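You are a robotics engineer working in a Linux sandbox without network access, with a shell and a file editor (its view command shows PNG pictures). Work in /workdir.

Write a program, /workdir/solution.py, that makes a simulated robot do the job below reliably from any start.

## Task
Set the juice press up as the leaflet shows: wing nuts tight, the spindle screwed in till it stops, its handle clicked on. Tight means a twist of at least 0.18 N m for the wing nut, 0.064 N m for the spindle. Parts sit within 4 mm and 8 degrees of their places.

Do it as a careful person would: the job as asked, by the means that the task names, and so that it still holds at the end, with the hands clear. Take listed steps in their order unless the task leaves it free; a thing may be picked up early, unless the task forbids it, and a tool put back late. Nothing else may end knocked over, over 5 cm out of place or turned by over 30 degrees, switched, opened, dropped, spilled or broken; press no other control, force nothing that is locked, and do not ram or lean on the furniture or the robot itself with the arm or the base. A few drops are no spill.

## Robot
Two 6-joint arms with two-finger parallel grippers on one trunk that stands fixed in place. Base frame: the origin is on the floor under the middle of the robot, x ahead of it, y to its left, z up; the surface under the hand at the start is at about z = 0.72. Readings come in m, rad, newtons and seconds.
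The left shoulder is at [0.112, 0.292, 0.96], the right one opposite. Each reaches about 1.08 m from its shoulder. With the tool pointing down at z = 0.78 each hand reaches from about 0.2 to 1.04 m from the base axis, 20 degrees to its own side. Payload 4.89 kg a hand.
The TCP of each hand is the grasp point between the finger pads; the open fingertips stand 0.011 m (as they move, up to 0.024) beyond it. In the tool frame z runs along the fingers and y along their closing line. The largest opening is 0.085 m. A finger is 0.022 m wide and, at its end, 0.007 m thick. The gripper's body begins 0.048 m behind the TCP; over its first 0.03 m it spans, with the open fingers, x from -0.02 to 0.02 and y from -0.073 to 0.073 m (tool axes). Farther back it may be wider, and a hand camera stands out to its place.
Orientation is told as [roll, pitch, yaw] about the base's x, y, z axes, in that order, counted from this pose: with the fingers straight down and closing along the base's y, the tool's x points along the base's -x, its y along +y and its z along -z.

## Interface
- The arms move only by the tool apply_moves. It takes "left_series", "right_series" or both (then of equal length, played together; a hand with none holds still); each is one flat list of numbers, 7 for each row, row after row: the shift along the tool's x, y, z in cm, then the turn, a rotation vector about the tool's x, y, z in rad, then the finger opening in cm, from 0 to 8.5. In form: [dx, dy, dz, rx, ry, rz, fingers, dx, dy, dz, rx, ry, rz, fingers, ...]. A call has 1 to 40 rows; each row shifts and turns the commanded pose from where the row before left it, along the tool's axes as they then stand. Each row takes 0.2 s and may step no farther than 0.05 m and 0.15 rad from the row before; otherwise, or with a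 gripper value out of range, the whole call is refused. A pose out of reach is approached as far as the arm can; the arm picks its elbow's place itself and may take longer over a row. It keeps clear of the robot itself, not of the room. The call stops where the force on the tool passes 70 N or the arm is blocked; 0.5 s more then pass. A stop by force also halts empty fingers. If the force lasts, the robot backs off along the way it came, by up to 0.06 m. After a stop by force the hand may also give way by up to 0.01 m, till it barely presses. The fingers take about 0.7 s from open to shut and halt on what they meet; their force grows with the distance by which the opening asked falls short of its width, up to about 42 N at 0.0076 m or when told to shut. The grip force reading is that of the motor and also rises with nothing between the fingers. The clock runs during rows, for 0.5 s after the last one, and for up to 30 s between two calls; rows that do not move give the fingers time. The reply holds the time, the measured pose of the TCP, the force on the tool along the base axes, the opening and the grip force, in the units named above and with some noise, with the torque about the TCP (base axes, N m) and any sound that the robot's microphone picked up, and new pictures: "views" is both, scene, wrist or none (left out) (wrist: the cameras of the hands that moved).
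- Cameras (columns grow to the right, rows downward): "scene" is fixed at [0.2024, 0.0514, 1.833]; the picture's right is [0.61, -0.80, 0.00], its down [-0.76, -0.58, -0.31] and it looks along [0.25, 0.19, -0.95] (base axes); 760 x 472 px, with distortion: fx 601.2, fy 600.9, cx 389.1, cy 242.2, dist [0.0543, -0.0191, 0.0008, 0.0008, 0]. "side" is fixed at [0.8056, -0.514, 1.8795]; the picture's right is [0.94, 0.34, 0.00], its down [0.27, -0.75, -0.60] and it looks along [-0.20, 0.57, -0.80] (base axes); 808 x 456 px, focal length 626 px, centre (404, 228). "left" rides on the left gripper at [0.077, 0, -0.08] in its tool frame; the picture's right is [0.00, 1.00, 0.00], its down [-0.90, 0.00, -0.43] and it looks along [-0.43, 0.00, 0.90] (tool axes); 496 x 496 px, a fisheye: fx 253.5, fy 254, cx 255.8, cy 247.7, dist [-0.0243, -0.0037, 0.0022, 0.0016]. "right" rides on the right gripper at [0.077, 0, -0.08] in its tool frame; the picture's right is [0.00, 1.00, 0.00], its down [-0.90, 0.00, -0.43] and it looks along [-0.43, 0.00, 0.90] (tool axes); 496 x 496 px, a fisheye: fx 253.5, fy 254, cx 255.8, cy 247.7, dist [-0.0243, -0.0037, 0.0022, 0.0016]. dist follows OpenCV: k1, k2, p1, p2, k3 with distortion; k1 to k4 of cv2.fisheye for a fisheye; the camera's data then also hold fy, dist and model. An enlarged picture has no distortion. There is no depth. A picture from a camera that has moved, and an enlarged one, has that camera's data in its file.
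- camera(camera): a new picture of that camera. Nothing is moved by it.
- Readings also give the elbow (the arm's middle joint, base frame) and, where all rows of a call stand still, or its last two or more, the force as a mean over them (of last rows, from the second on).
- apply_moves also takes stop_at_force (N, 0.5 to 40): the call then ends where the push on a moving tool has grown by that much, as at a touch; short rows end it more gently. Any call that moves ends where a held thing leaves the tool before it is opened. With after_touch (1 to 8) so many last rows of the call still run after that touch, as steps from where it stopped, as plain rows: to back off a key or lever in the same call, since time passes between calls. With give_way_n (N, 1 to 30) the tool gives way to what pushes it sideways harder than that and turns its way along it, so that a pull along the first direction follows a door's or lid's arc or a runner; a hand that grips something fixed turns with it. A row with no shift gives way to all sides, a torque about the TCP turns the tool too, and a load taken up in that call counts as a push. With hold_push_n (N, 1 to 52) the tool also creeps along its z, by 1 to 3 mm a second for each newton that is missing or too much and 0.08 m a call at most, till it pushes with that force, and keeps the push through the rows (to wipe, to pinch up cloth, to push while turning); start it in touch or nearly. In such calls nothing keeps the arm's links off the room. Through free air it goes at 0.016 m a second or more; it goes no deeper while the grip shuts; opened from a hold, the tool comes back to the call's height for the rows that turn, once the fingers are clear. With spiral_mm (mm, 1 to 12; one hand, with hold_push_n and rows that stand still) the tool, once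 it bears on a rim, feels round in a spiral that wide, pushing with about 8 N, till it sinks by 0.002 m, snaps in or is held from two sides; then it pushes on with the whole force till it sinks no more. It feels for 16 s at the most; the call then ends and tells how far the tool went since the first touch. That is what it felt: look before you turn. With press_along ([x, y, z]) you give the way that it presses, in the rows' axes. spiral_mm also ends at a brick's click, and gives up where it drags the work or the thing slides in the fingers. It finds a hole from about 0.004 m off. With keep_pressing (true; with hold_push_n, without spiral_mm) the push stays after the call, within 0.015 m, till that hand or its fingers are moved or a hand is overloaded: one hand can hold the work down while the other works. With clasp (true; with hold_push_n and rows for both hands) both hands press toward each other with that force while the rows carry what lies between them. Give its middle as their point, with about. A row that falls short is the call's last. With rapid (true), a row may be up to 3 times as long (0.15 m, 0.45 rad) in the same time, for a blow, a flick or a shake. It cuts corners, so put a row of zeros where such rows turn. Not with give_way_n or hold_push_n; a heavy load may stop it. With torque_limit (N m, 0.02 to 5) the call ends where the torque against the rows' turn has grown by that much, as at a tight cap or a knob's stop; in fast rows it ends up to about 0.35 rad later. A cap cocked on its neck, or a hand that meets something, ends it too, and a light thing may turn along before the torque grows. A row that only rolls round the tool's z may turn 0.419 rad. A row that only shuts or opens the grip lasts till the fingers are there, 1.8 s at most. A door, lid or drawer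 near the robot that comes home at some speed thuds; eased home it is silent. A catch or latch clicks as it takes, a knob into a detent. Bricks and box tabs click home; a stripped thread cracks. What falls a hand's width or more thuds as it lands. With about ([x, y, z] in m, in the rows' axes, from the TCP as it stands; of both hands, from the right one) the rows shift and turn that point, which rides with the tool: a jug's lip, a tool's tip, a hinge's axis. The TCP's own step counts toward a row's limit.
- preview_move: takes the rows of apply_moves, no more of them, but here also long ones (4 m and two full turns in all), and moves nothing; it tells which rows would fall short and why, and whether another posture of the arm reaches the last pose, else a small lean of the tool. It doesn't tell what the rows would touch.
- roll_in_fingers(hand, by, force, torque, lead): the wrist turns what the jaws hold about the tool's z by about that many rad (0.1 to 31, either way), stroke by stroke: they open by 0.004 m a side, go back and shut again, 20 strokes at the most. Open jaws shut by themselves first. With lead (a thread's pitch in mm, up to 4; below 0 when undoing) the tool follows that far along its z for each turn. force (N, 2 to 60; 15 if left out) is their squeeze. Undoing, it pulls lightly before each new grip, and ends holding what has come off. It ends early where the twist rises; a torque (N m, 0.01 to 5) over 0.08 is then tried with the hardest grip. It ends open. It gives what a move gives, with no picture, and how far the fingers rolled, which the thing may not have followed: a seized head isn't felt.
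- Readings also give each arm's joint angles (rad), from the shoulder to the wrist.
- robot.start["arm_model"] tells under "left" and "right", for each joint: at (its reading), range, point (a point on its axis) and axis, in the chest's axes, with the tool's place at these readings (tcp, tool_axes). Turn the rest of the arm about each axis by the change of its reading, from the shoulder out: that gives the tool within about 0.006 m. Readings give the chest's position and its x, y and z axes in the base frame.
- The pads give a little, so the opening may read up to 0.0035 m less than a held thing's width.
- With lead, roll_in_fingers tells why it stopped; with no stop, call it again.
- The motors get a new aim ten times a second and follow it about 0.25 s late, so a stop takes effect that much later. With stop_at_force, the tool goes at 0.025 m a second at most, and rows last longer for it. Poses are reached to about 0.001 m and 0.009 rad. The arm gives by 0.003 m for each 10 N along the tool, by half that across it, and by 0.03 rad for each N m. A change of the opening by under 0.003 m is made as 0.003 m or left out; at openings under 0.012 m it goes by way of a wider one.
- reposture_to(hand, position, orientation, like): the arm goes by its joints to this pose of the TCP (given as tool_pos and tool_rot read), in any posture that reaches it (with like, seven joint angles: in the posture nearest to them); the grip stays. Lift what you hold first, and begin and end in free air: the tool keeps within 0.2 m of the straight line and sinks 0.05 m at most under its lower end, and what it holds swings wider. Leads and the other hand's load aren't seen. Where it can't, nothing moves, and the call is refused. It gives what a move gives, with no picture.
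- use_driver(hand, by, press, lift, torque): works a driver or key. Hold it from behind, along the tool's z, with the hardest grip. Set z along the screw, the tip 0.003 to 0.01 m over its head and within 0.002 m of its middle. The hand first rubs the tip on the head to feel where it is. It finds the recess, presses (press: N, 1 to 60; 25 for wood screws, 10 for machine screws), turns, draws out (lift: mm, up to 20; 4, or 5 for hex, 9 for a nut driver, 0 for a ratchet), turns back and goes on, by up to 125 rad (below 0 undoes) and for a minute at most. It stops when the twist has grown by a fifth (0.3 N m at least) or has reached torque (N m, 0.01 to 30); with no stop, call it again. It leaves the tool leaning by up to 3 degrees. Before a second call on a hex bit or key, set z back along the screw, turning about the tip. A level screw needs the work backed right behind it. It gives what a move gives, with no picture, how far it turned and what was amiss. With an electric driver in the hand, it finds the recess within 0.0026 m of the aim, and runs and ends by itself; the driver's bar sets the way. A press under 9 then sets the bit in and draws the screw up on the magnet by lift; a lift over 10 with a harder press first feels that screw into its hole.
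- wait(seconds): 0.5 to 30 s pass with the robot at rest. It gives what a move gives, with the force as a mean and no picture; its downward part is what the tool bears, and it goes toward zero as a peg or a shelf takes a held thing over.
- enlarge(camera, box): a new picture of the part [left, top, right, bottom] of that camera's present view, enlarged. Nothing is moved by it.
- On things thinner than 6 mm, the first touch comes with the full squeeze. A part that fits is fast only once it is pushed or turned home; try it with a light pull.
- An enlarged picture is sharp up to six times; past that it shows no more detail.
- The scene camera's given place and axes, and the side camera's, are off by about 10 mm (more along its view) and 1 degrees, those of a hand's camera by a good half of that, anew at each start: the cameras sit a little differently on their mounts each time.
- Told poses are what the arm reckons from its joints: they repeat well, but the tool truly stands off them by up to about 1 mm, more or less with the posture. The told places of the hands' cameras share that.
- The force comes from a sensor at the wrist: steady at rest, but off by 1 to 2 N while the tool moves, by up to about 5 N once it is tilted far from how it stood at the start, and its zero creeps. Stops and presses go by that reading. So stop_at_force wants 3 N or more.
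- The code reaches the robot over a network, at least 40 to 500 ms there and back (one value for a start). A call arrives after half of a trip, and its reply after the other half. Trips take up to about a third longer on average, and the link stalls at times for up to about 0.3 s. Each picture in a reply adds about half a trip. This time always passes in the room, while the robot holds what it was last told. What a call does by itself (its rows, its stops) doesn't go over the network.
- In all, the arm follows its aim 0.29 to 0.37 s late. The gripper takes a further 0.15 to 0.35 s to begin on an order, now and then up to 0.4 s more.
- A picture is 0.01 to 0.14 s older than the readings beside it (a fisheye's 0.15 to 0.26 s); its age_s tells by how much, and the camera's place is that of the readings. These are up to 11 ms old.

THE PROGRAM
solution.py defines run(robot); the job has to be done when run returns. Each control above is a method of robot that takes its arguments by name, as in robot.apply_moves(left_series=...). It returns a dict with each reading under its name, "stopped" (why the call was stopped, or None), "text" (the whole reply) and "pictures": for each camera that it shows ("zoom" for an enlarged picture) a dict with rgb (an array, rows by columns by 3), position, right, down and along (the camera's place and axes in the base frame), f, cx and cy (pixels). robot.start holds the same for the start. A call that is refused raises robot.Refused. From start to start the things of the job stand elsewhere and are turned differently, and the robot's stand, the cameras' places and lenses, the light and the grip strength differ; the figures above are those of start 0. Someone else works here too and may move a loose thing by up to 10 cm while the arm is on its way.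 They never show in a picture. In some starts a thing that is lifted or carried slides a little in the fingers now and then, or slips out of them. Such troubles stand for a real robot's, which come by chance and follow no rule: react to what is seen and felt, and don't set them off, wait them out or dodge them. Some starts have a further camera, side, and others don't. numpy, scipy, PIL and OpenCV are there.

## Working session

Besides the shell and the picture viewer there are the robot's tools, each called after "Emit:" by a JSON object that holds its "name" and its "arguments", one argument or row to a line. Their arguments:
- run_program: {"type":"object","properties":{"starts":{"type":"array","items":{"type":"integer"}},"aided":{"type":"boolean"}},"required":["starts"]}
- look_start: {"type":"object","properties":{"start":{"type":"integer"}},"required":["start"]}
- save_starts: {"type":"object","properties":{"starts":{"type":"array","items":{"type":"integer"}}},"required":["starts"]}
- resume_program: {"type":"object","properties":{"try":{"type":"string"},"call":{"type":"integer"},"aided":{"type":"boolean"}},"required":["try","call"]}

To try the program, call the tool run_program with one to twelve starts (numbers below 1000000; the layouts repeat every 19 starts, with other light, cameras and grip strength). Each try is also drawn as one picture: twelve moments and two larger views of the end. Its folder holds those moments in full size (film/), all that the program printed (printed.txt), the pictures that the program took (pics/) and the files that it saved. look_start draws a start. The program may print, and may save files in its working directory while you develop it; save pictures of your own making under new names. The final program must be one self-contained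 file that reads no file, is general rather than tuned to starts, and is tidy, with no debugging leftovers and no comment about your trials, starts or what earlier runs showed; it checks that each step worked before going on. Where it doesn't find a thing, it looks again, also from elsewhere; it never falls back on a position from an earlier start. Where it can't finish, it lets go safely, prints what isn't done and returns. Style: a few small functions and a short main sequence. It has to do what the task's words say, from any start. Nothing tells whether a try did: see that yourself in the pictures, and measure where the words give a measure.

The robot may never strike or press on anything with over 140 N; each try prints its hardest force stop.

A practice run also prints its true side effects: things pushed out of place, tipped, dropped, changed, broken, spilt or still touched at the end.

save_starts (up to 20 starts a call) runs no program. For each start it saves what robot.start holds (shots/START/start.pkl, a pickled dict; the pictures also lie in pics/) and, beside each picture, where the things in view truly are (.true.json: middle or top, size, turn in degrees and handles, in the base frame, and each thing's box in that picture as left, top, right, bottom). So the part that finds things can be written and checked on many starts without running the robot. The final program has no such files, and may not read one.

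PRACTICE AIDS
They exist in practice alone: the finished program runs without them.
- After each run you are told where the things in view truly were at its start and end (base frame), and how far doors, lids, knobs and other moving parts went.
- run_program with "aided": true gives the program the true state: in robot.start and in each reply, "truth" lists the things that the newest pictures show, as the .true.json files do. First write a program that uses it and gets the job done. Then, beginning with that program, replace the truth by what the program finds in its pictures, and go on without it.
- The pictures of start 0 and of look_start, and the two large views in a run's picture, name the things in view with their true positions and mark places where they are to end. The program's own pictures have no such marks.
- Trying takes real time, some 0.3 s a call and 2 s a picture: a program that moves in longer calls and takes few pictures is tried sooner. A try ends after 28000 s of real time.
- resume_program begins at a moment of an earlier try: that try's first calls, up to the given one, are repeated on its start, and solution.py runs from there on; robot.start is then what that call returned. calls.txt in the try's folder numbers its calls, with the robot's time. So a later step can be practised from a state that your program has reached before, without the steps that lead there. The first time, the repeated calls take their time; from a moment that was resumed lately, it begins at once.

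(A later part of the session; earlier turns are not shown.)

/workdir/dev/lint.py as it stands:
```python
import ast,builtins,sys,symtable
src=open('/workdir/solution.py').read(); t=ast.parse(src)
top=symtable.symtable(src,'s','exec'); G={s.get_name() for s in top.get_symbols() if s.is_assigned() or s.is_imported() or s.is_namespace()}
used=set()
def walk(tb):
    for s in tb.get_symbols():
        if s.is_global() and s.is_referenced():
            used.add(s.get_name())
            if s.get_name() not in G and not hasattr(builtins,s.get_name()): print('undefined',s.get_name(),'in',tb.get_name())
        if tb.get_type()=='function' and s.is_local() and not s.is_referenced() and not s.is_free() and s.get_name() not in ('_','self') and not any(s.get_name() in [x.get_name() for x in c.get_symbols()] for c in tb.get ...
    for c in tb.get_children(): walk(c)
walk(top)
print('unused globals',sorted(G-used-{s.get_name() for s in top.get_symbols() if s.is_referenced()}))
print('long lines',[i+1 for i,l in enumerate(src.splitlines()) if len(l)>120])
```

```bash
cd /workdir && cat src/87_fasten.py src/90_steps.py; cat dev/hooks.py dev/full.py dev/drop.py dev/evalrecover.py dev/why.py
```

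```text
# ---------------------------------------------------------------- seating, screwing and clicking on

ROLL_END = 2.88
Thread = collections.namedtuple('Thread', 'grips twist')
THREADS = {NUT: Thread(grips(around(HALVES, z=19), 4, (4,), (0,), spare=44), 0.36),
           SPINDLE: Thread(grips(around(ROUND, z=93), 28, (7,), (0,), spare=12), 0.2)}
HUB_GRIPS = grips(around(HALVES, z=9), 26, (5,), (0,))


def upright_at(place, T):
    """A place, turned about the vertical as a pose is."""
    return pose(place[:3, 3], turn_of(level(T)))


def regrip(cell, part, grips):
    """Rolls the open hand back as far as it goes, and shuts it on a part that stands on its thread."""
    hand = cell.hand
    grip = min((g for g in grips if hand.roll(part.T @ g.T) > -ROLL_END), key=lambda g: hand.roll(part.T @ g.T))
    T, hand.opening = part.T @ grip.T, grip.opening
    if apart(hand.aim, T)[0] > 8 * MM or lean(hand.aim @ DOWN) > 3:
        cell.travel(raised(T, 0.03))
    else:
        hand.twirl(hand.roll(T) - hand.roll(hand.aim), 0.4)
        hand.settle()
    if hand.move(T, step=3.5 * MM, stop_at_force=6):
        raise Trouble(f'the fingers met something beside the {part.model.name}')
    zero = hand.twist
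    hand.fingers(grip.width - 10)
    if not max(grip.width - 5, 1.5) < hand.gap < grip.width + 4:
        raise Trouble(f'the fingers missed the {part.model.name}')
    return zero


def tighten(hand, twist):
    """Turns on in small steps; True once the wrist keeps reading a twist."""
    for _ in range(16):
        if hand.roll(hand.aim) > ROLL_END:
            break
        hand.twirl(0.03, 0.1)
        for _ in range(3 if hand.twist >= twist else 0):
            hand.play([hand.aim])
            if hand.twist >= 0.9 * twist:
                return True
    return False


def follow(cell, part, place):
    """Refits the height and the turn of a part on its thread."""
    view = cell.hand.look(part.middle, part.model.radius + 0.008)
    T, score = fit(part.model, part.T, [view], freedom(1, 1.5, 0.5, 8), narrowing(2.5), cell.things(part)[1:])
    if score > 0.3:
        part.T = upright_at(raised(place, max((T - place)[2, 3], 0)), T)


def screw(cell, part, place):
    """Turns a part that stands on its thread home, stroke by stroke, and tightens it."""
    hand, thread = cell.hand, THREADS[part.model]
    for stroke in range(24):
        zero, before = regrip(cell, part, thread.grips), hand.T
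        speed = 0.32 if stroke and (part.T - place)[2, 3] > 4 * MM else 0.16
        stopped = hand.twirl(ROLL_END - hand.roll(before), speed, hold_push_n=4, torque_limit=0.5 * thread.twist)
        tight = stopped and tighten(hand, zero + thread.twist)
        if tight and (part.T - place + hand.T - before)[2, 3] > 3.5 * MM:
            hand.twirl(-ROLL_END - hand.roll(hand.aim), 0.16)
            tight = False
        part.T = raised(part.T @ pose(turn=Z * (hand.roll(before) - hand.roll(hand.T))), (hand.T - before)[2, 3])
        hand.fingers(thread.grips[0].opening)
        follow(cell, part, place)
        if tight:
            return withdraw(cell)
    raise Trouble(f'the {part.model.name} does not get tight')


def withstands_pull(cell, part):
    """Tries whether a part is fast, with a light pull."""
    hand = cell.hand
    regrip(cell, part, HUB_GRIPS)
    start = hand.aim
    fast = hand.move(raised(start, 4 * MM), step=0.5 * MM, stop_at_force=4)
    hand.move(start, step=MM, stop_at_force=10)
    hand.fingers(HUB_GRIPS[0].opening)
    withdraw(cell)
    return bool(fast)


def click_on(cell, part, place):
    """Presses the handle home with the shut fingertips."""
    hand, top = cell.hand, pose(2 * part.model.middle + fingertip(0) * MM * Z)
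    T = min((part.T @ top @ turn @ DOWN for turn in ROUND), key=lambda T: apart(T, hand.aim)[1])
    cell.travel(raised(T, 0.02))
    hand.fingers(0)
    hand.move(raised(T, -0.022), step=1.2 * MM, stop_at_force=32)
    clicked = any(sound in hand.reply.get('heard', '') for sound in ('snap', 'click'))
    withdraw(cell)
    if not (clicked or withstands_pull(cell, part)):
        raise Trouble('the handle did not click on')
# ---------------------------------------------------------------- the steps of the leaflet

def put_aside(cell, part, goals=()):
    """Moves a part with either hand to a free place, from which it can go on to its goals; False if neither can."""
    rests = sorted(part.model.rests, key=lambda rest: abs(lean(rest) - lean(part.T)))
    tips = part.model.tips if goals and lean(part.T) > 60 else []
    for turn in tips or rests:
        places = free_places(cell, part, turn)
        for hand in (cell.left, cell.right):
            if effort(cell, hand, part, part.T, places) == np.inf:
                continue
            useful = [(cost + (effort(cell, cell.left, part, T, goals) if goals and not tips else 0), T) for cost, T in places]
            if effort(cell, hand, part, part.T, useful) < np.inf:
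                work_with(cell, hand)
                if pick(cell, part, useful, find(cell, part)):
                    put_down(cell, useful)
                    part.lost = bool(tips)
                    return True
    return False


def make_way(cell, part, goals):
    """Moves a part, or else what hems it in, so that it can be taken to its goals."""
    others = [p for p in cell.loose(part) if p.T is not None and (p.model is not SPINDLE or lean(p.T) > 45)]
    near = sorted((min(gaps(p.model, p.T, [(part.model, raised(part.T, 5 * MM))]))
                   + np.linalg.norm(p.middle - part.middle) - p.model.radius, i) for i, p in enumerate(others))
    if not (put_aside(cell, part, goals) or any(put_aside(cell, others[i]) for gap, i in near if gap < 0.12)):
        raise Trouble(f'the {part.model.name} cannot be reached')


# A part ends at a place (mm) on the axis of another, in one of some turns. It enters a guide of some
# depth on the way there, and is let go a rise above the place, to drop or to be fastened from there.
Step = collections.namedtuple('Step', 'model on at turns entry rise fasten', defaults=[0, None])
STEPS = [Step(BEAKER, FRAME, (RING_X, 0, BASE_TOP), ROUND, 4 * MM),
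         Step(PAN, FRAME, (0, 0, PEDESTAL_TOP), ROUND[:1], 9 * MM),
         Step(DISC, PAN, (0, 0, 66), ROUND, 20 * MM),
         Step(BASKET, PAN, (0, 0, 71.3), ROUND, 15 * MM),
         Step(PLATE, BASKET, (0, 0, 129.6), ROUND, 16 * MM),
         Step(BEAM, FRAME, (0, 0, POST_TOP), ACROSS, 34 * MM),
         *[Step(WASHER, FRAME, (0, y, 211.8), ROUND, 15 * MM, 3.5 * MM) for y in (POST_Y, -POST_Y)],
         *[Step(NUT, FRAME, (0, y, 214.8), ROUND, 8 * MM, 7 * MM, screw) for y in (POST_Y, -POST_Y)],
         Step(SPINDLE, BEAM, (0, 0, 162.5), ROUND, 48.5 * MM, 11.5 * MM, screw),
         Step(HANDLE, SPINDLE, (0, 0, 264.3), ACROSS, 10 * MM, 2.2 * MM, click_on)]


def place_of(cell, step):
    """The part on which a step's part sits, and the pose in which it belongs there."""
    x, y, z = np.array(step.at) * MM
    support = next(part for part in cell.parts if part.model is step.on)
    return support, pose((*put(support.T, np.array([x, y, 0]))[:2], cell.table + z), turn_of(cell.frame.T))


def in_place(T, place, step):
    x, y, z = (T - place)[:3, 3]
    return (np.hypot(x, y) < 2.8 * MM and -3 * MM < z < step.rise + 3 * MM and lean(T) < 6.5
            and min(apart(level(T), place @ turn)[1] for turn in step.turns) < 0.14)


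def fetch(cell, part, place, step, goals):
    """Picks a step's part up, clearing the way if need be; False if it stands in its place already."""
    for _ in range(5):
        work_with(cell, cell.left)
        views = find(cell, part)
        if in_place(part.T, place, step):
            return False
        if pick(cell, part, goals, views):
            return True
        make_way(cell, part, goals)
    raise Trouble(f'the {part.model.name} cannot be picked up')


def confirm(cell, part, place, step):
    """Checks by eye that a part that was let go sits in its place."""
    view = cell.hand.look(part.middle, part.model.radius + 0.012)
    part.T, score = fit(part.model, part.T, [view], freedom(1, 1.5, 1, 3), narrowing(2.5), cell.things(part)[1:])
    if score < 0.45 or not in_place(part.T, place, step):
        find(cell, part)
    if not in_place(part.T, place, step):
        raise Trouble(f'the {part.model.name} does not sit in its place')


def fit_on(cell, part, step):
    """One attempt at a step, from wherever its part is."""
    support, place = place_of(cell, step)
    goals = [(0, raised(place, step.rise) @ turn) for turn in step.turns]
    if cell.held or fetch(cell, part, place, step, goals):
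        lower(cell, carry(cell, goals, step.entry + 14 * MM, support), step.entry)
        release(cell)
        confirm(cell, part, place, step)
    if step.fasten:
        part.T = upright_at(raised(place, (part.T - place)[2, 3]), part.T)
        step.fasten(cell, part, place)
        confirm(cell, part, place, step._replace(rise=0))
    part.T, part.seated = upright_at(pose((*part.T[:2, 3], place[2, 3])), part.T), True


def do(cell, step):
    """Does a step of the leaflet, with new attempts after mishaps."""
    part = min((p for p in cell.loose() if p.model is step.model), key=lambda p: p.T is None)
    for attempt in range(9):
        try:
            if attempt:
                back_off(cell)
            if attempt % 2 == 0 or cell.held is not part:
                let_go(cell)
            if attempt in (4, 7) and not cell.held:
                take_stock(cell, scan(cell), [cell.board, *cell.loose(part)])
            return fit_on(cell, part, step)
        except (Trouble, cell.hand.robot.Refused) as trouble:
            print(f'{part.model.name}, attempt {attempt + 1}: {trouble}')
    raise Trouble(f'the {part.model.name} could not be fitted')


def clear_hands(cell):
    """Lets go of whatever is held and takes the working hand away."""
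    for attempt in range(3 if cell.frame.T is not None else 0):
        try:
            if attempt or cell.hand.opening < cell.hand.gap - 2:
                back_off(cell)
            let_go(cell)
            return park(cell, cell.hand)
        except (Trouble, cell.hand.robot.Refused) as trouble:
            print(f'The hand is not clear: {trouble}.')


def run(robot):
    cell, undone = Cell(robot), list(STEPS)
    try:
        survey(cell)
        while undone:
            do(cell, undone[0])
            del undone[0]
        print('The juice press is set up.')
    except (Trouble, robot.Refused) as trouble:
        print(f'Stopped: {trouble}. Not fitted:', ', '.join(step.model.name for step in undone))
    clear_hands(cell)
# ======== dev hooks
import pickle, time, traceback
TRUTH = {}; NOTES = open('notes.txt', 'w'); CALLS = [0]; CLOCK = [0]; DEPTH = [0]; CELL = []
def fmt(x):
    if isinstance(x, np.ndarray) and x.shape == (4, 4):
        L = inv(CELL[0].frame.T) @ x if CELL and CELL[0].frame.T is not None else x
        return f"<{L[0,3]*1e3:.1f},{L[1,3]*1e3:.1f},{L[2,3]*1e3:.1f} l{lean(L):.1f} y{np.degrees(np.arctan2(L[1,0],L[0,0])):.0f}>"
    if isinstance(x, Part): return x.model.name
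    if isinstance(x, Grip): return f'Grip(w{x.width} c{x.cost:.1f} tilt{lean(x.T@DOWN):.0f})'
    return np.round(x, 3).tolist() if isinstance(x, (np.ndarray, float)) else x
def say(*a):
    print(f'[{CALLS[0]} {CLOCK[0]:.0f}s]' + ' ' * DEPTH[0], *[fmt(x) for x in a], file=NOTES, flush=True)
class Logged:
    def __init__(s, robot):
        s._r = robot; s.start = robot.start; s.Refused = robot.Refused
        s.keep('start', {}, robot.start)
    def keep(s, name, k, r):
        CLOCK[0] = r.get('time_s', CLOCK[0])
        for t in r.get('truth') or []: TRUTH[(t['name'], tuple(np.round(t.get('middle', t.get('centre', (0, 0, 0)))[:2], 2)))] = t
        d = dict(r); d['pictures'] = {c: dict(p, rgb=cv2.imencode('.png', p['rgb'], [cv2.IMWRITE_PNG_COMPRESSION, 1])[1]) for c, p in (r.get('pictures') or {}).items()}
        with open('log.pkl', 'ab') as f: pickle.dump((CALLS[0], name, k, d), f)
        h = 'right' if 'right_series' in k else 'left'
        sound = [l for l in r.get('text', '').splitlines() if 'sound' in l.lower() or 'heard' in l.lower()]
        if name not in ('start', 'camera', 'enlarge') and (r.get('stopped') or sound or 'hold_push_n' in k or name != 'apply_moves'):
            say('  !', name, {a: b for a, b in k.items() if 'series' not in a and a != 'press_along'}, r.get('stopped'), sound, 'F', r[h + '_force'], 'M', r[h + '_ft_torque'])
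    def __getattr__(s, name):
        def call(**k):
            r = getattr(s._r, name)(**k); CALLS[0] += 1; s.keep(name, k, r); return r
        return call
def record(tag, **k):
    with open('rec.pkl', 'ab') as f: pickle.dump((CALLS[0], tag, k), f)
def state(cell):
    return dict(parts=[(p.T, p.hold, p.seated) for p in cell.parts], held=cell.parts.index(cell.held) if cell.held else None, hand=cell.hand.name,
                hands={h.name: (h.lens.error, h.lens.table, (h.lens.mount,), h.opening, {k: v for k, v in h.picture.items() if k != 'rgb'}) for h in (cell.left, cell.right)})
_look = Hand.look
def look(self, point, radius):
    v = _look(self, point, radius); v.call = CALLS[0]
    record('look', T=self.T, gap=self.gap, point=point, radius=radius, side=self.name, state=state(CELL[0])); return v
Hand.look = look
LASTFIT = [None]
_fit = fit
def fit(*a, **k):
    LASTFIT[0] = _fit(*a, **k); return LASTFIT[0]
def spy(name, show):
    f = globals()[name]
    def g(*a, **k):
        DEPTH[0] += 1; t0 = time.process_time()
        try: r = f(*a, **k)
        except Trouble as e:
            if not getattr(e, 'told', 0): say(name, 'TROUBLE', e); e.told = 1
            raise
        finally: DEPTH[0] -= 1
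        dt = time.process_time() - t0
        if name not in ('fit_on', 'let_go'): say(name, *show(r, *a), *([f'cpu {dt:.0f}s'] if dt > 8 else []))
        record(name, state=state(CELL[0]))
        return r
    globals()[name] = g
def feel(c): return ['gap', round(c.hand.gap, 1), 'F', np.round(c.hand.reply[c.hand.name + '_force'], 1).tolist()]
spy('calibrate', lambda r, c, *a: [c.hand.name, r[:3, 3], float(LASTFIT[0][1]), c.hand.lens.error[:3, 3] * 1e3])
spy('survey', lambda r, c: ['missing', [p.model.name for p in c.parts if p.T is None]])
spy('take_stock', lambda r, c, *a: [c.board.T])
spy('search', lambda r, c, p, l: [p, p.T])
spy('find', lambda r, c, p: [p, p.T, float(LASTFIT[0][1])])
spy('approach', lambda r, c, p, *a: [r, p.T, float(LASTFIT[0][1]), 'lean', round(lean(c.hand.T @ DOWN))])
spy('close_on', lambda r, c, p, g: [*feel(c), 'off', ((c.hand.T - p.T @ g.T)[:3, 3] * 1e3).round(1)])
_check = check_hold
def check_hold(cell, *a):
    p = cell.held; h0 = p.hold; v = _check(cell, *a); d = inv(h0) @ p.hold
    say('hold', p.T, 'moved', ((put(p.hold, p.model.middle) - put(h0, p.model.middle)) * 1e3).round(1), np.degrees(h0[:3, :3] @ turn_of(d)).round(1), float(LASTFIT[0][1]), *feel(cell)); return v
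spy('carry', lambda r, c, *a: [r, float(LASTFIT[0][1]), 'lean', round(lean(c.hand.T @ DOWN))])
spy('lower', lambda r, c, *a: [c.hand.T @ c.held.hold, *feel(c)])
spy('release', lambda r, c: feel(c))
spy('put_aside', lambda r, c, p, *a: [r, p, p.T])
spy('regrip', lambda r, c, p, g: [c.hand.T, round(c.hand.roll(c.hand.T), 2), *feel(c), 'tw', r, c.hand.twist])
spy('tighten', lambda r, h, t: [r, t, h.twist, round(h.roll(h.T), 2)])
spy('follow', lambda r, c, p, *a: [p.T, float(LASTFIT[0][1])])
spy('confirm', lambda r, c, p, *a: [p, p.T, float(LASTFIT[0][1])])
spy('do', lambda r, c, st: ['DONE', st.model.name])
spy('fit_on', lambda r, *a: [])
spy('let_go', lambda r, *a: [])
spy('click_on', lambda r, c, *a: [])
spy('withstands_pull', lambda r, c, *a: [r])
STEPS[-1] = STEPS[-1]._replace(fasten=click_on)
def begin(robot, saved=None):
    robot = Logged(robot)
    if saved:
        st = pickle.loads(bytes.fromhex(saved)); robot.start = dict(robot.start)
        robot.start['pictures'] = {n: dict(h[4], rgb=np.full((496, 496, 3), 128, np.uint8)) for n, h in st['hands'].items()}
    cell = Cell(robot); CELL.append(cell)
    if saved:
        for p, s in zip(cell.parts, st['parts']): p.T, p.hold, p.seated = s
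        for h in (cell.left, cell.right): h.lens.error, h.lens.table, _, h.opening, _ = st['hands'][h.name]
        cell.held = None if st['held'] is None else cell.parts[st['held']]; cell.hand = getattr(cell, st['hand'])
    return cell
_run, _Cell = run, Cell
def run(robot):
    global Cell
    cell = begin(robot); Cell = lambda r: cell
    try: _run(cell.hand.robot)
    except Exception:
        say(traceback.format_exc()); print('CRASH')
    say('end cpu', time.process_time())
# ======== deliberate drops (testing only)
import os
_travel = _Cell.travel
DROPS = {}
def travel(cell, B):
    hand, part = cell.hand, cell.held
    if 'rng' not in DROPS:
        seed = int(abs(hand.robot.start['left_tool_pos'][0]) * 1e4 + abs(hand.robot.start['right_tool_pos'][1]) * 1e7); DROPS['rng'] = rng = np.random.default_rng(seed + SALT)
        DROPS['left'] = [p for p in cell.parts[2:] if rng.random() < CHANCE.get(p.model.name, 0)]; say('will drop', *DROPS['left'])
    if part in DROPS['left']:
        path = [hand.aim]
        for T in cell.route(B): path += hand.leg(path[-1], T)
        if len(path) > 6:
            DROPS['left'].remove(part); k = int(DROPS['rng'].integers(4, min(len(path), 40)))
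            steps = [inv(A) @ B for A, B in itertools.pairwise(path[:k + 1])]
            rows = [float(v) for i, s in enumerate(steps) for v in (*s[:3, 3] * 100, *turn_of(s), (hand.opening if i < k - 3 else hand.gap + 3.5) / 10)]
            hand.note(hand.robot.apply_moves(**{hand.name + '_series': rows + [0, 0, 0, 0, 0, 0, rows[-1]] * (k < 39)}))
            say('DROPPED', part, hand.T @ part.hold, k, len(path), hand.reply.get('heard')); hand.fingers(hand.opening)
            raise Trouble('the arm did not arrive: dropped on purpose')
    return _travel(cell, B)
_Cell.travel = travel
SALT = 0
CHANCE = {'beaker': .35, 'pan': .35, 'drain disc': .4, 'basket': .4, 'pressing plate': .4, 'cross beam': .45, 'washer': .35, 'wing nut': .4, 'spindle': .8, 'handle': 1}
exec(open('/workdir/dev/drops.py').read())
import os
cache=pickle.load(open('/tmp/found.pkl','rb')) if os.path.exists('/tmp/found.pkl') else {}
for s,R,cell,part,last,t,wide,close in samples(sys.argv[1:] or None):
    m=part.model
    if len(close)<2 or t['tilt']<30 or m in (DISC,WASHER): continue
    if (s,m.name) not in cache:
        part.lost=True; c=np.array(t['centre']); cache[s,m.name]=likeliest(cell,part,spot(cell,part,close,c,.02,(c[2]-cell.table-m.middle[2])*1e3+np.array([-16,-8,0,8])),close)[0]; pickle.dump(cache,open('/tmp/found.pkl','wb'))
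    part.T=cache[s,m.name]
    if part.T is None: continue
    for p in cell.loose(part):
        if p.T is not None and gaps(p.model,p.T,[(m,part.T)]).min()<-2*MM: p.T=None
    step=next(x for x in STEPS if x.model is m); place=cell.frame.T@pose(np.array(step.at)*MM); goals=[(0,raised(place,step.rise)@u) for u in step.turns]
    t0=time.process_time(); cost,grip=plan(cell,part,goals); o=''
    if grip: o=f'direct {cost:.1f} lean {lean(part.T@grip.T@DOWN):.0f}/{lean(grip.T@DOWN):.0f}'
    else:
        for turn in m.tips or m.rests:
            cost,grip=plan(cell,part,free_places(cell,part,turn))
            if grip: o+=f' via l{lean(turn):.0f} {cost:.1f} lean {lean(part.T@grip.T@DOWN):.0f}/{lean(turn@grip.T@DOWN):.0f};'
    print(s,m.name,R.fmt(part.T),o or 'NO','cpu %.0f'%(time.process_time()-t0),flush=True)
def why(cell,part):
    c=collections.Counter(); lift={m.name:round(1000*min(gaps(part.model,raised(part.T,h*MM),[(m,T)]).min() for h in (8,18,30)),1) for m,T in cell.things(part)}
    for grip in GRIPS[part.model]:
        A=part.T@grip.T
        if lean(A@DOWN)>50: continue
        if awkwardness(A,cell.hand,0)>1e9: c['reach']+=1; continue
        if gaps(jaws(round(grip.opening)), grip.T, [(part.model, np.eye(4))]).min() < MM: c['self']+=1; continue
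        r=set()
        for d,gap in((0,grip.width),(4*MM,grip.opening),(.02,grip.opening),(.04,grip.opening),(.06,grip.opening)):
            T=backed(A,d)
            if 1: r|={'arm-'+m.name.split()[-1] for m,at in cell.things(part) if m.distance(at,cell.hand.forearm(T)).min()<ARM_GIRTH}
            for m,at in cell.things(part):
                if gaps(gripper(round(gap)),T,[(m,at)]).min()<.6*MM: r.add(m.name.split()[-1])
        c['+'.join(sorted(r))]+=1
    return f"{(put(inv(cell.frame.T),part.middle)*1000).round()} {[(k,v) for k,v in lift.items() if v<0]} {c.most_common(6)}"
```

```bash
cd /workdir && export OMP_NUM_THREADS=1 OPENBLAS_NUM_THREADS=1 && cat dev/build.py dev/full.py dev/sum.sh dev/n.sh && sed -i 's/parts=\[(p.T, p.hold, p.seated) for p in cell.parts\]/parts=[(p.T, p.hold, p.seated) for p in cell.parts], lost=[p.lost for p in cell.parts]/' dev/hooks.py && python dev/build.py dev/hooks.py dev/full.py && python -c "import ast;ast.parse(open('solution.py').read())" && wc -l solution.py && python dev/lint.py | grep "undefined"
```

```text
import sys, glob
src=''.join(open(f).read() for f in sorted(glob.glob('/workdir/src/*.py'))).rstrip('\n')+'\n'
for f in sys.argv[1:]: src+='\n\n'+open(f).read()
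compile(src,'solution.py','exec'); open('/workdir/solution.py','w').write(src); print(src.count('\n'),'lines')
_run, _Cell = run, Cell
def run(robot):
    global Cell
    cell = begin(robot); Cell = lambda r: cell
    try: _run(cell.hand.robot)
    except Exception:
        say(traceback.format_exc()); print('CRASH')
    say('end cpu', time.process_time())
#!/bin/bash
# usage: sum.sh RUNNUMBER : troubles and odd things per start
for d in /workdir/runs/$1_start*; do echo "== $(basename $d) $(grep -c 'do DONE' $d/notes.txt) done, $(tail -1 $d/notes.txt)"; 
grep -h "TROUBLE\|missing \['\|search \|put_aside\|heard: [^s]\|spiral\|withstands\|Traceback\|tighten False" $d/notes.txt | sed -E "s/stopped in row ([0-9]+) \((left|right) hand\): /row \1: /; s/; the commanded pose [a-z' ,]*//; s/apply_moves //; s/'//g; s/, /,/g; s/ +/ /g; s/ F \[.*//" | cut -c1-${W:-130} | head -${2:-12}; done
#!/bin/bash
# usage: n.sh run [from-pattern] [lines]
sed -n "/${2:-.}/,\$p" /workdir/runs/$1/notes.txt | grep -v '^ \|^Trace\|^$' | sed -E "s/stopped in row ([0-9]+) \((left|right) hand\): /row \1: /; s/the force on the tool changed by as much as was asked/FORCE/; s/; the commanded pose [a-z' ,]*//; s/apply_moves //; s/'//g; s/, /,/g" | cut -c1-${W:-190} | head -${3:-200}
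1763 lines
1763 solution.py
```

Emit:
{"name": "run_program", "arguments": {
  "starts": [49,50,51,52,53,54,55,56,57,58,59,60]
}}

```text
start 49: the program ran to its end; ended at 1415 s after 589 calls; force stops 0; side effects: none; picture: runs/024_start49/film.png
truly, at the start (base frame, m): juice beaker middle [0.434, 0.277, 0.741], turned 124.0 degrees; juice pan middle [0.68, 0.388, 0.732], turned -93.0 degrees; drain disc middle [0.668, 0.044, 0.733], turned 175.0 degrees; press basket middle [0.532, 0.389, 0.757], turned -59.0 degrees; pressing plate middle [0.75, 0.518, 0.736], turned -117.0 degrees; cross beam middle [0.831, -0.069, 0.747], turned -2.0 degrees; washer middle [0.532, 0.037, 0.738], turned -91.0 degrees; washer middle [0.531, -0.028, 0.738], turned -91.0 degrees; wing nut middle [0.795, -0.117, 0.736], turned -57.0 degrees; wing nut middle [0.399, 0.148, 0.728], turned -115.0 degrees; spindle middle [0.62, -0.089, 0.784], turned -91.0 degrees; press handle middle [0.766, 0.225, 0.734], turned 40.0 degrees
truly, at the end (base frame, m): juice beaker middle [0.584, 0.212, 0.753], turned 34.0 degrees; juice pan middle [0.662, 0.212, 0.794], turned -88.0 degrees; drain disc middle [0.677, 0.211, 0.791], turned -96.0 degrees; press basket middle [0.677, 0.211, 0.828], turned -57.0 degrees; pressing plate middle [0.676, 0.211, 0.865], turned -57.0 degrees; cross beam middle [0.675, 0.211, 0.928], turned -90.0 degrees; washer middle [0.674, 0.29, 0.932], turned 0.0 degrees; washer middle [0.675, 0.134, 0.932], turned 179.0 degrees; wing nut middle [0.675, 0.29, 0.944], turned -179.0 degrees; wing nut middle [0.675, 0.134, 0.944], turned 47.0 degrees; spindle middle [0.675, 0.211, 0.939], turned 44.0 degrees; press handle middle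 [0.675, 0.211, 0.993], turned -90.0 degrees
pan, attempt 1: the pan did not go down into its place
wing nut, attempt 1: the wing nut did not come free
wing nut, attempt 2: the wing nut is not in the hand
The juice press is set up.

start 50: the program ran to its end; ended at 1029 s after 506 calls; force stops 0; side effects: none; picture: runs/024_start50/film.png
truly, at the start (base frame, m): juice beaker middle [0.516, 0.586, 0.741], turned -102.0 degrees; juice pan middle [0.75, 0.493, 0.732], turned -91.0 degrees; drain disc middle [0.608, 0.482, 0.725], turned 46.0 degrees; press basket middle [0.452, 0.472, 0.757], turned -114.0 degrees; pressing plate middle [0.69, 0.613, 0.736], turned -88.0 degrees; cross beam middle [0.782, 0.176, 0.745], turned 105.0 degrees; washer middle [0.545, 0.132, 0.738], turned -90.0 degrees; washer middle [0.545, 0.067, 0.738], turned -90.0 degrees; wing nut middle [0.539, 0.0, 0.736], turned 24.0 degrees; wing nut middle [0.422, 0.165, 0.728], turned -123.0 degrees; spindle middle [0.635, 0.007, 0.784], turned -90.0 degrees; press handle middle [0.69, 0.138, 0.737], turned -124.0 degrees
truly, at the end (base frame, m): juice beaker middle [0.584, 0.313, 0.753], turned -161.0 degrees; juice pan middle [0.661, 0.311, 0.794], turned -91.0 degrees; drain disc middle [0.675, 0.311, 0.791], turned -3.0 degrees; press basket middle [0.676, 0.311, 0.828], turned -115.0 degrees; pressing plate middle [0.675, 0.311, 0.865], turned -131.0 degrees; cross beam middle [0.675, 0.311, 0.928], turned -90.0 degrees; washer middle [0.674, 0.39, 0.932], turned 179.0 degrees; washer middle [0.675, 0.234, 0.932], turned -166.0 degrees; wing nut middle [0.675, 0.234, 0.944], turned 62.0 degrees; wing nut middle [0.675, 0.39, 0.944], turned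 -162.0 degrees; spindle middle [0.675, 0.311, 0.939], turned 44.0 degrees; press handle middle [0.675, 0.311, 0.993], turned -90.0 degrees
The juice press is set up.

start 51: the program ran to its end; ended at 1180 s after 530 calls; force stops 0; side effects: none; picture: runs/024_start51/film.png
truly, at the start (base frame, m): juice beaker middle [0.566, 0.541, 0.741], turned 6.0 degrees; juice pan middle [0.707, 0.555, 0.732], turned -99.0 degrees; drain disc middle [0.527, 0.227, 0.73], turned -81.0 degrees; press basket middle [0.512, 0.341, 0.757], turned 29.0 degrees; pressing plate middle [0.651, 0.687, 0.736], turned 21.0 degrees; cross beam middle [0.809, 0.099, 0.751], turned 84.0 degrees; washer middle [0.555, 0.167, 0.738], turned -87.0 degrees; washer middle [0.559, 0.102, 0.738], turned -87.0 degrees; wing nut middle [0.831, 0.334, 0.728], turned -144.0 degrees; wing nut middle [0.648, 0.212, 0.736], turned 125.0 degrees; spindle middle [0.651, 0.046, 0.784], turned -87.0 degrees; press handle middle [0.566, 0.031, 0.737], turned 10.0 degrees; auger middle [0.59, -0.114, 0.76], turned -96.0 degrees
truly, at the end (base frame, m): juice beaker middle [0.634, 0.361, 0.753], turned -53.0 degrees; juice pan middle [0.712, 0.362, 0.794], turned -90.0 degrees; drain disc middle [0.726, 0.362, 0.791], turned -156.0 degrees; press basket middle [0.727, 0.362, 0.828], turned 31.0 degrees; pressing plate middle [0.726, 0.363, 0.865], turned -26.0 degrees; cross beam middle [0.725, 0.361, 0.928], turned 90.0 degrees; washer middle [0.725, 0.44, 0.932], turned -177.0 degrees; washer middle [0.725, 0.284, 0.932], turned -162.0 degrees; wing nut middle [0.725, 0.284, 0.944], turned -73.0 degrees; wing nut middle [0.725, 0.44, 0.944], turned 77.0 degrees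; spindle middle [0.725, 0.361, 0.939], turned -15.0 degrees; press handle middle [0.725, 0.361, 0.993], turned 91.0 degrees
The juice press is set up.

start 52: the program ran to its end; ended at 1256 s after 576 calls; force stops 0; side effects: none; picture: runs/024_start52/film.png
truly, at the start (base frame, m): juice beaker middle [0.443, 0.576, 0.741], turned 157.0 degrees; juice pan middle [0.71, 0.478, 0.732], turned 27.0 degrees; drain disc middle [0.459, 0.177, 0.725], turned -170.0 degrees; press basket middle [0.424, 0.404, 0.757], turned 144.0 degrees; pressing plate middle [0.743, 0.637, 0.736], turned -126.0 degrees; cross beam middle [0.775, 0.113, 0.751], turned -77.0 degrees; washer middle [0.545, 0.132, 0.738], turned -90.0 degrees; washer middle [0.545, 0.067, 0.738], turned -90.0 degrees; wing nut middle [0.586, 0.182, 0.728], turned -67.0 degrees; wing nut middle [0.464, 0.097, 0.728], turned 170.0 degrees; spindle middle [0.635, 0.007, 0.784], turned -90.0 degrees; press handle middle [0.694, 0.141, 0.737], turned 87.0 degrees; cone sieve middle [0.62, -0.114, 0.76], turned 89.0 degrees; auger middle [0.54, -0.164, 0.76], turned -96.0 degrees
truly, at the end (base frame, m): juice beaker middle [0.584, 0.312, 0.753], turned 101.0 degrees; juice pan middle [0.662, 0.312, 0.794], turned -90.0 degrees; drain disc middle [0.676, 0.312, 0.791], turned 119.0 degrees; press basket middle [0.677, 0.312, 0.828], turned 146.0 degrees; pressing plate middle [0.676, 0.312, 0.865], turned -175.0 degrees; cross beam middle [0.675, 0.312, 0.928], turned 90.0 degrees; washer middle [0.675, 0.39, 0.932], turned 180.0 degrees; washer middle [0.674, 0.234, 0.932], turned -151.0 degrees; wing nut middle [0.675, 0.39, 0.944], turned 79.0 degrees; wing nut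 middle [0.675, 0.234, 0.944], turned -88.0 degrees; spindle middle [0.675, 0.312, 0.939], turned 14.0 degrees; press handle middle [0.675, 0.312, 0.993], turned 90.0 degrees
pan, attempt 1: the pan does not sit in its place
wing nut, attempt 1: the arm did not arrive: stopped in row 6 (left hand): the held thing left the tool; the commanded pose is now the measured one
wing nut, attempt 2: the wing nut is not in the hand
The juice press is set up.

start 53: the program ran to its end; ended at 1197 s after 547 calls; force stops 0; side effects: none; picture: runs/024_start53/film.png
truly, at the start (base frame, m): juice beaker middle [0.596, 0.522, 0.741], turned -78.0 degrees; juice pan middle [0.863, 0.513, 0.732], turned 0.0 degrees; drain disc middle [0.719, 0.06, 0.733], turned 170.0 degrees; press basket middle [0.587, 0.205, 0.757], turned 57.0 degrees; pressing plate middle [0.421, 0.405, 0.736], turned -159.0 degrees; cross beam middle [0.89, 0.022, 0.751], turned -90.0 degrees; washer middle [0.645, 0.082, 0.738], turned -90.0 degrees; washer middle [0.645, 0.017, 0.738], turned -90.0 degrees; wing nut middle [0.886, 0.198, 0.728], turned 138.0 degrees; wing nut middle [0.846, 0.05, 0.736], turned -71.0 degrees; spindle middle [0.735, -0.043, 0.784], turned -90.0 degrees; press handle middle [0.523, -0.035, 0.729], turned 137.0 degrees; auger middle [0.64, -0.214, 0.76], turned -96.0 degrees; cone sieve middle [0.72, -0.164, 0.76], turned 89.0 degrees; peel spout middle [0.72, -0.265, 0.76], turned 88.0 degrees; mill seal middle [0.81, -0.14, 0.76], turned -13.0 degrees
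truly, at the end (base frame, m): juice beaker middle [0.684, 0.262, 0.753], turned -155.0 degrees; juice pan middle [0.761, 0.262, 0.794], turned -89.0 degrees; drain disc middle [0.775, 0.262, 0.791], turned -161.0 degrees; press basket middle [0.776, 0.262, 0.828], turned 131.0 degrees; pressing plate middle [0.775, 0.262, 0.865], turned 153.0 degrees; cross beam middle [0.776, 0.263, 0.928], turned 90.0 degrees; washer middle [0.775, 0.34, 0.932], turned 0.0 degrees; washer middle [0.774, 0.184, 0.932], turned -179.0 degrees; wing nut middle [0.775, 0.34, 0.944], turned 65.0 degrees; wing nut middle [0.775, 0.184, 0.944], turned -129.0 degrees; spindle middle [0.776, 0.263, 0.939], turned 42.0 degrees; press handle middle [0.776, 0.263, 0.993], turned 90.0 degrees
wing nut, attempt 1: the arm did not arrive: stopped in row 6 (left hand): the held thing left the tool; the commanded pose is now the measured one
wing nut, attempt 2: the wing nut is not in the hand
wing nut, attempt 3: the arm did not arrive: stopped in row 10 (left hand): the held thing left the tool; the commanded pose is now the measured one
wing nut, attempt 4: the wing nut is not in the hand
The juice press is set up.

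start 54: the program ran to its end; ended at 1243 s after 565 calls; force stops 0; side effects: none; picture: runs/024_start54/film.png
truly, at the start (base frame, m): juice beaker middle [0.574, 0.413, 0.741], turned -45.0 degrees; juice pan middle [0.708, 0.391, 0.732], turned -84.0 degrees; drain disc middle [0.545, -0.094, 0.733], turned 165.0 degrees; press basket middle [0.424, 0.315, 0.757], turned 134.0 degrees; pressing plate middle [0.651, 0.525, 0.736], turned -124.0 degrees; cross beam middle [0.711, -0.016, 0.741], turned 168.0 degrees; washer middle [0.545, 0.032, 0.738], turned -90.0 degrees; washer middle [0.545, -0.033, 0.738], turned -90.0 degrees; wing nut middle [0.395, -0.117, 0.728], turned 114.0 degrees; wing nut middle [0.526, 0.303, 0.728], turned 176.0 degrees; spindle middle [0.635, -0.093, 0.784], turned -90.0 degrees; press handle middle [0.793, 0.165, 0.729], turned 73.0 degrees; cone sieve middle [0.62, -0.214, 0.76], turned 89.0 degrees; parts board middle [0.668, -0.028, 0.74], turned -90.0 degrees; auger middle [0.54, -0.264, 0.76], turned -96.0 degrees
truly, at the end (base frame, m): juice beaker middle [0.583, 0.212, 0.753], turned -133.0 degrees; juice pan middle [0.662, 0.212, 0.794], turned -90.0 degrees; drain disc middle [0.676, 0.212, 0.791], turned -104.0 degrees; press basket middle [0.677, 0.212, 0.828], turned 135.0 degrees; pressing plate middle [0.677, 0.213, 0.865], turned -49.0 degrees; cross beam middle [0.675, 0.213, 0.928], turned 90.0 degrees; washer middle [0.674, 0.29, 0.932], turned 0.0 degrees; washer middle [0.675, 0.134, 0.932], turned -177.0 degrees; wing nut middle [0.675, 0.134, 0.944], turned -75.0 degrees; wing nut middle [0.675, 0.29, 0.944], turned 68.0 degrees; spindle middle [0.675, 0.213,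 0.939], turned 165.0 degrees; press handle middle [0.675, 0.213, 0.993], turned 91.0 degrees
The juice press is set up.

start 55: the program ran to its end; ended at 1561 s after 706 calls; force stops 0; side effects: none; picture: runs/024_start55/film.png
truly, at the start (base frame, m): juice beaker middle [0.448, 0.486, 0.741], turned 103.0 degrees; juice pan middle [0.657, 0.398, 0.732], turned -87.0 degrees; drain disc middle [0.657, 0.067, 0.733], turned 49.0 degrees; press basket middle [0.383, 0.329, 0.757], turned 54.0 degrees; pressing plate middle [0.703, 0.529, 0.736], turned -170.0 degrees; cross beam middle [0.693, 0.045, 0.745], turned -119.0 degrees; washer middle [0.481, 0.031, 0.738], turned -90.0 degrees; washer middle [0.481, -0.034, 0.738], turned -90.0 degrees; wing nut middle [0.851, -0.101, 0.728], turned -35.0 degrees; wing nut middle [0.52, 0.026, 0.736], turned 60.0 degrees; spindle middle [0.571, -0.094, 0.784], turned -90.0 degrees; press handle middle [0.467, 0.125, 0.729], turned -86.0 degrees; parts board middle [0.604, -0.03, 0.74], turned -90.0 degrees; cone sieve middle [0.57, -0.214, 0.76], turned 89.0 degrees; mill seal middle [0.66, -0.19, 0.76], turned -13.0 degrees; leaflet middle [0.878, 0.202, 0.853], turned -91.0 degrees
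truly, at the end (base frame, m): juice beaker middle [0.534, 0.213, 0.753], turned -4.0 degrees; juice pan middle [0.612, 0.212, 0.794], turned -90.0 degrees; drain disc middle [0.625, 0.212, 0.791], turned 56.0 degrees; press basket middle [0.625, 0.211, 0.828], turned 54.0 degrees; pressing plate middle [0.626, 0.212, 0.865], turned -106.0 degrees; cross beam middle [0.625, 0.211, 0.928], turned -90.0 degrees; washer middle [0.625, 0.29, 0.932], turned -30.0 degrees; washer middle [0.624, 0.135, 0.932], turned -165.0 degrees; wing nut middle [0.625, 0.134, 0.944], turned 50.0 degrees; wing nut middle [0.625, 0.29, 0.944], turned 60.0 degrees; spindle middle [0.625, 0.211, 0.939], turned 58.0 degrees; press handle middle [0.625, 0.211, 0.993], turned 90.0 degrees
cross beam, attempt 1: the arm did not arrive: stopped in row 7 (left hand): the held thing left the tool; the commanded pose is now the measured one
cross beam, attempt 2: the cross beam is not in the hand
cross beam, attempt 3: the cross beam did not go down into its place
cross beam, attempt 4: the cross beam did not go down into its place
cross beam, attempt 5: the cross beam slid in the fingers
wing nut, attempt 1: the wing nut did not come free
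wing nut, attempt 2: the wing nut is not in the hand
The juice press is set up.

start 56: the program ran to its end; ended at 1005 s after 458 calls; force stops 0; side effects: none; picture: runs/024_start56/film.png
truly, at the start (base frame, m): juice beaker middle [0.434, 0.304, 0.741], turned 15.0 degrees; juice pan middle [0.663, 0.475, 0.732], turned -123.0 degrees; drain disc middle [0.365, 0.121, 0.725], turned 123.0 degrees; press basket middle [0.352, 0.547, 0.757], turned 143.0 degrees; pressing plate middle [0.487, 0.434, 0.736], turned 161.0 degrees; cross beam middle [0.786, -0.045, 0.744], turned 7.0 degrees; washer middle [0.495, 0.082, 0.738], turned -90.0 degrees; washer middle [0.495, 0.017, 0.738], turned -90.0 degrees; wing nut middle [0.6, -0.084, 0.729], turned 165.0 degrees; wing nut middle [0.536, 0.151, 0.73], turned 88.0 degrees; spindle middle [0.585, -0.043, 0.784], turned -90.0 degrees; press handle middle [0.349, 0.003, 0.729], turned 142.0 degrees; parts board middle [0.617, 0.022, 0.74], turned -90.0 degrees; cone sieve middle [0.57, -0.164, 0.76], turned 89.0 degrees
truly, at the end (base frame, m): juice beaker middle [0.534, 0.262, 0.753], turned -61.0 degrees; juice pan middle [0.612, 0.262, 0.794], turned -90.0 degrees; drain disc middle [0.626, 0.262, 0.791], turned 26.0 degrees; press basket middle [0.627, 0.262, 0.828], turned 53.0 degrees; pressing plate middle [0.626, 0.262, 0.865], turned -138.0 degrees; cross beam middle [0.624, 0.262, 0.928], turned 90.0 degrees; washer middle [0.625, 0.341, 0.932], turned -164.0 degrees; washer middle [0.624, 0.185, 0.932], turned -179.0 degrees; wing nut middle [0.6, -0.084, 0.729], turned 165.0 degrees; wing nut middle [0.625, 0.34, 0.944], turned 61.0 degrees; spindle middle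 [0.585, -0.043, 0.784], turned -90.0 degrees; press handle middle [0.349, 0.003, 0.729], turned 142.0 degrees
pan, attempt 1: the arm did not arrive: stopped in row 8 (left hand): the held thing left the tool; the commanded pose is now the measured one
pan, attempt 2: the pan is not in the hand
drain disc, attempt 1: the arm did not arrive: stopped in row 8 (left hand): the held thing left the tool; the commanded pose is now the measured one
drain disc, attempt 2: the drain disc is not in the hand
wing nut, attempt 1: the wing nut cannot be reached
wing nut, attempt 2: the wing nut cannot be reached
wing nut, attempt 3: the wing nut cannot be reached
wing nut, attempt 4: the wing nut cannot be reached
wing nut, attempt 5: the wing nut cannot be reached
wing nut, attempt 6: the wing nut cannot be reached
wing nut, attempt 7: the wing nut cannot be reached
wing nut, attempt 8: the wing nut cannot be reached
wing nut, attempt 9: the wing nut cannot be reached
Stopped: the wing nut could not be fitted. Not fitted: wing nut, spindle, handle

start 57: the program ran to its end; ended at 988 s after 497 calls; force stops 0; side effects: none; picture: runs/024_start57/film.png
truly, at the start (base frame, m): juice beaker middle [0.422, 0.456, 0.741], turned -54.0 degrees; juice pan middle [0.624, 0.44, 0.732], turned 19.0 degrees; drain disc middle [0.379, 0.183, 0.725], turned -52.0 degrees; press basket middle [0.324, 0.316, 0.757], turned 106.0 degrees; pressing plate middle [0.552, 0.585, 0.736], turned -8.0 degrees; cross beam middle [0.69, 0.022, 0.751], turned -90.0 degrees; washer middle [0.445, 0.082, 0.738], turned -90.0 degrees; washer middle [0.445, 0.017, 0.738], turned -90.0 degrees; wing nut middle [0.68, 0.162, 0.728], turned 125.0 degrees; wing nut middle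 [0.563, -0.079, 0.736], turned 1.0 degrees; spindle middle [0.535, -0.043, 0.784], turned -90.0 degrees; press handle middle [0.678, 0.264, 0.729], turned 69.0 degrees; parts board middle [0.568, 0.022, 0.74], turned -90.0 degrees; cone sieve middle [0.52, -0.164, 0.76], turned 89.0 degrees; mill seal middle [0.61, -0.14, 0.76], turned -13.0 degrees
truly, at the end (base frame, m): juice beaker middle [0.483, 0.262, 0.753], turned -129.0 degrees; juice pan middle [0.56, 0.262, 0.794], turned -90.0 degrees; drain disc middle [0.574, 0.262, 0.791], turned 23.0 degrees; press basket middle [0.573, 0.261, 0.828], turned 157.0 degrees; pressing plate middle [0.572, 0.261, 0.865], turned -65.0 degrees; cross beam middle [0.575, 0.262, 0.928], turned 90.0 degrees; washer middle [0.574, 0.34, 0.932], turned 16.0 degrees; washer middle [0.575, 0.184, 0.932], turned -179.0 degrees; wing nut middle [0.575, 0.34, 0.944], turned 80.0 degrees; wing nut middle [0.575, 0.184, 0.944], turned 48.0 degrees; spindle middle [0.575, 0.262, 0.939], turned 46.0 degrees; press handle middle [0.575, 0.262, 0.993], turned 91.0 degrees
The juice press is set up.

start 58: the program ran to its end; ended at 1143 s after 555 calls; force stops 0; side effects: none; picture: runs/024_start58/film.png
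truly, at the start (base frame, m): juice beaker middle [0.435, 0.497, 0.741], turned 162.0 degrees; juice pan middle [0.7, 0.5, 0.732], turned -95.0 degrees; drain disc middle [0.601, 0.16, 0.733], turned -26.0 degrees; press basket middle [0.395, 0.344, 0.757], turned -108.0 degrees; pressing plate middle [0.562, 0.518, 0.736], turned -16.0 degrees; cross beam middle [0.709, 0.008, 0.746], turned -8.0 degrees; washer middle [0.495, 0.132, 0.738], turned -90.0 degrees; washer middle [0.495, 0.067, 0.738], turned -90.0 degrees; wing nut middle [0.358, -0.02, 0.728], turned 179.0 degrees; wing nut middle [0.362, 0.182, 0.728], turned 51.0 degrees; spindle middle [0.585, 0.007, 0.784], turned -90.0 degrees; press handle middle [0.739, 0.228, 0.729], turned -112.0 degrees; cone sieve middle [0.57, -0.114, 0.76], turned 89.0 degrees; auger middle [0.49, -0.164, 0.76], turned -96.0 degrees; parts board middle [0.617, 0.072, 0.74], turned -90.0 degrees
truly, at the end (base frame, m): juice beaker middle [0.534, 0.312, 0.753], turned 84.0 degrees; juice pan middle [0.611, 0.312, 0.794], turned -92.0 degrees; drain disc middle [0.626, 0.312, 0.791], turned -102.0 degrees; press basket middle [0.626, 0.312, 0.828], turned 178.0 degrees; pressing plate middle [0.626, 0.312, 0.865], turned 58.0 degrees; cross beam middle [0.624, 0.312, 0.928], turned -90.0 degrees; washer middle [0.625, 0.39, 0.932], turned -148.0 degrees; washer middle [0.625, 0.234, 0.932], turned -164.0 degrees; wing nut middle [0.625, 0.234, 0.944], turned -117.0 degrees; wing nut middle [0.625, 0.39, 0.944], turned -102.0 degrees; spindle middle [0.624, 0.312, 0.939], turned 31.0 degrees; press handle middle [0.624, 0.312, 0.993], turned -90.0 degrees
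wing nut, attempt 1: the wing nut is no longer there
The juice press is set up.

start 59: the program ran to its end; ended at 1356 s after 553 calls; force stops 0; side effects: none; picture: runs/024_start59/film.png
truly, at the start (base frame, m): juice beaker middle [0.422, 0.52, 0.741], turned 93.0 degrees; juice pan middle [0.734, 0.385, 0.732], turned -97.0 degrees; drain disc middle [0.44, 0.033, 0.725], turned 154.0 degrees; press basket middle [0.401, 0.276, 0.757], turned 131.0 degrees; pressing plate middle [0.743, 0.502, 0.736], turned -89.0 degrees; cross beam middle [0.485, -0.033, 0.742], turned 121.0 degrees; washer middle [0.526, 0.04, 0.738], turned -89.0 degrees; washer middle [0.527, -0.025, 0.738], turned -89.0 degrees; wing nut middle [0.735, -0.09, 0.736], turned -103.0 degrees; wing nut middle [0.541, 0.187, 0.729], turned 163.0 degrees; spindle middle [0.618, -0.084, 0.784], turned -89.0 degrees; press handle middle [0.681, 0.062, 0.737], turned 39.0 degrees; parts board middle [0.649, -0.018, 0.74], turned -89.0 degrees; cone sieve middle [0.62, -0.214, 0.76], turned 89.0 degrees; mill seal middle [0.71, -0.19, 0.76], turned -13.0 degrees; auger middle [0.54, -0.264, 0.76], turned -96.0 degrees
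truly, at the end (base frame, m): juice beaker middle [0.583, 0.211, 0.753], turned -13.0 degrees; juice pan middle [0.662, 0.212, 0.794], turned -90.0 degrees; drain disc middle [0.677, 0.212, 0.791], turned -177.0 degrees; press basket middle [0.677, 0.211, 0.828], turned 129.0 degrees; pressing plate middle [0.677, 0.211, 0.865], turned -15.0 degrees; cross beam middle [0.675, 0.213, 0.928], turned -89.0 degrees; washer middle [0.674, 0.29, 0.932], turned 15.0 degrees; washer middle [0.675, 0.134, 0.932], turned -178.0 degrees; wing nut middle [0.675, 0.134, 0.944], turned 46.0 degrees; wing nut middle [0.675, 0.29, 0.944], turned 62.0 degrees; spindle middle [0.675, 0.213, 0.939], turned 59.0 degrees; press handle middle [0.675, 0.213, 0.993], turned -90.0 degrees
The juice press is set up.

start 60: the program ran to its end; ended at 1409 s after 685 calls; force stops 0; side effects: none; picture: runs/024_start60/film.png
truly, at the start (base frame, m): juice beaker middle [0.491, 0.372, 0.741], turned -82.0 degrees; juice pan middle [0.718, 0.438, 0.732], turned 83.0 degrees; drain disc middle [0.401, -0.04, 0.725], turned -136.0 degrees; press basket middle [0.382, 0.423, 0.757], turned 160.0 degrees; pressing plate middle [0.541, 0.52, 0.736], turned -94.0 degrees; cross beam middle [0.498, 0.076, 0.747], turned -10.0 degrees; washer middle [0.545, 0.082, 0.739], turned -90.0 degrees; washer middle [0.545, 0.017, 0.738], turned -90.0 degrees; wing nut middle [0.877, -0.019, 0.728], turned 22.0 degrees; wing nut middle [0.797, 0.213, 0.728], turned -93.0 degrees; spindle middle [0.635, -0.043, 0.784], turned -90.0 degrees; press handle middle [0.453, 0.21, 0.729], turned 90.0 degrees; cone sieve middle [0.62, -0.164, 0.76], turned 89.0 degrees; auger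 middle [0.54, -0.214, 0.76], turned -96.0 degrees; parts board middle [0.668, 0.022, 0.74], turned -90.0 degrees; mill seal middle [0.71, -0.14, 0.76], turned -13.0 degrees
truly, at the end (base frame, m): juice beaker middle [0.584, 0.262, 0.753], turned -132.0 degrees; juice pan middle [0.661, 0.262, 0.794], turned -89.0 degrees; drain disc middle [0.676, 0.262, 0.791], turned -46.0 degrees; press basket middle [0.677, 0.262, 0.828], turned -109.0 degrees; pressing plate middle [0.676, 0.263, 0.865], turned -136.0 degrees; cross beam middle [0.675, 0.262, 0.928], turned -90.0 degrees; washer middle [0.675, 0.184, 0.932], turned -179.0 degrees; washer middle [0.674, 0.34, 0.932], turned 17.0 degrees; wing nut middle [0.675, 0.184, 0.944], turned 49.0 degrees; wing nut middle [0.675, 0.34, 0.944], turned -103.0 degrees; spindle middle [0.675, 0.262, 0.939], turned 44.0 degrees; press handle middle [0.675, 0.262, 0.993], turned -90.0 degrees
The juice press is set up.
```

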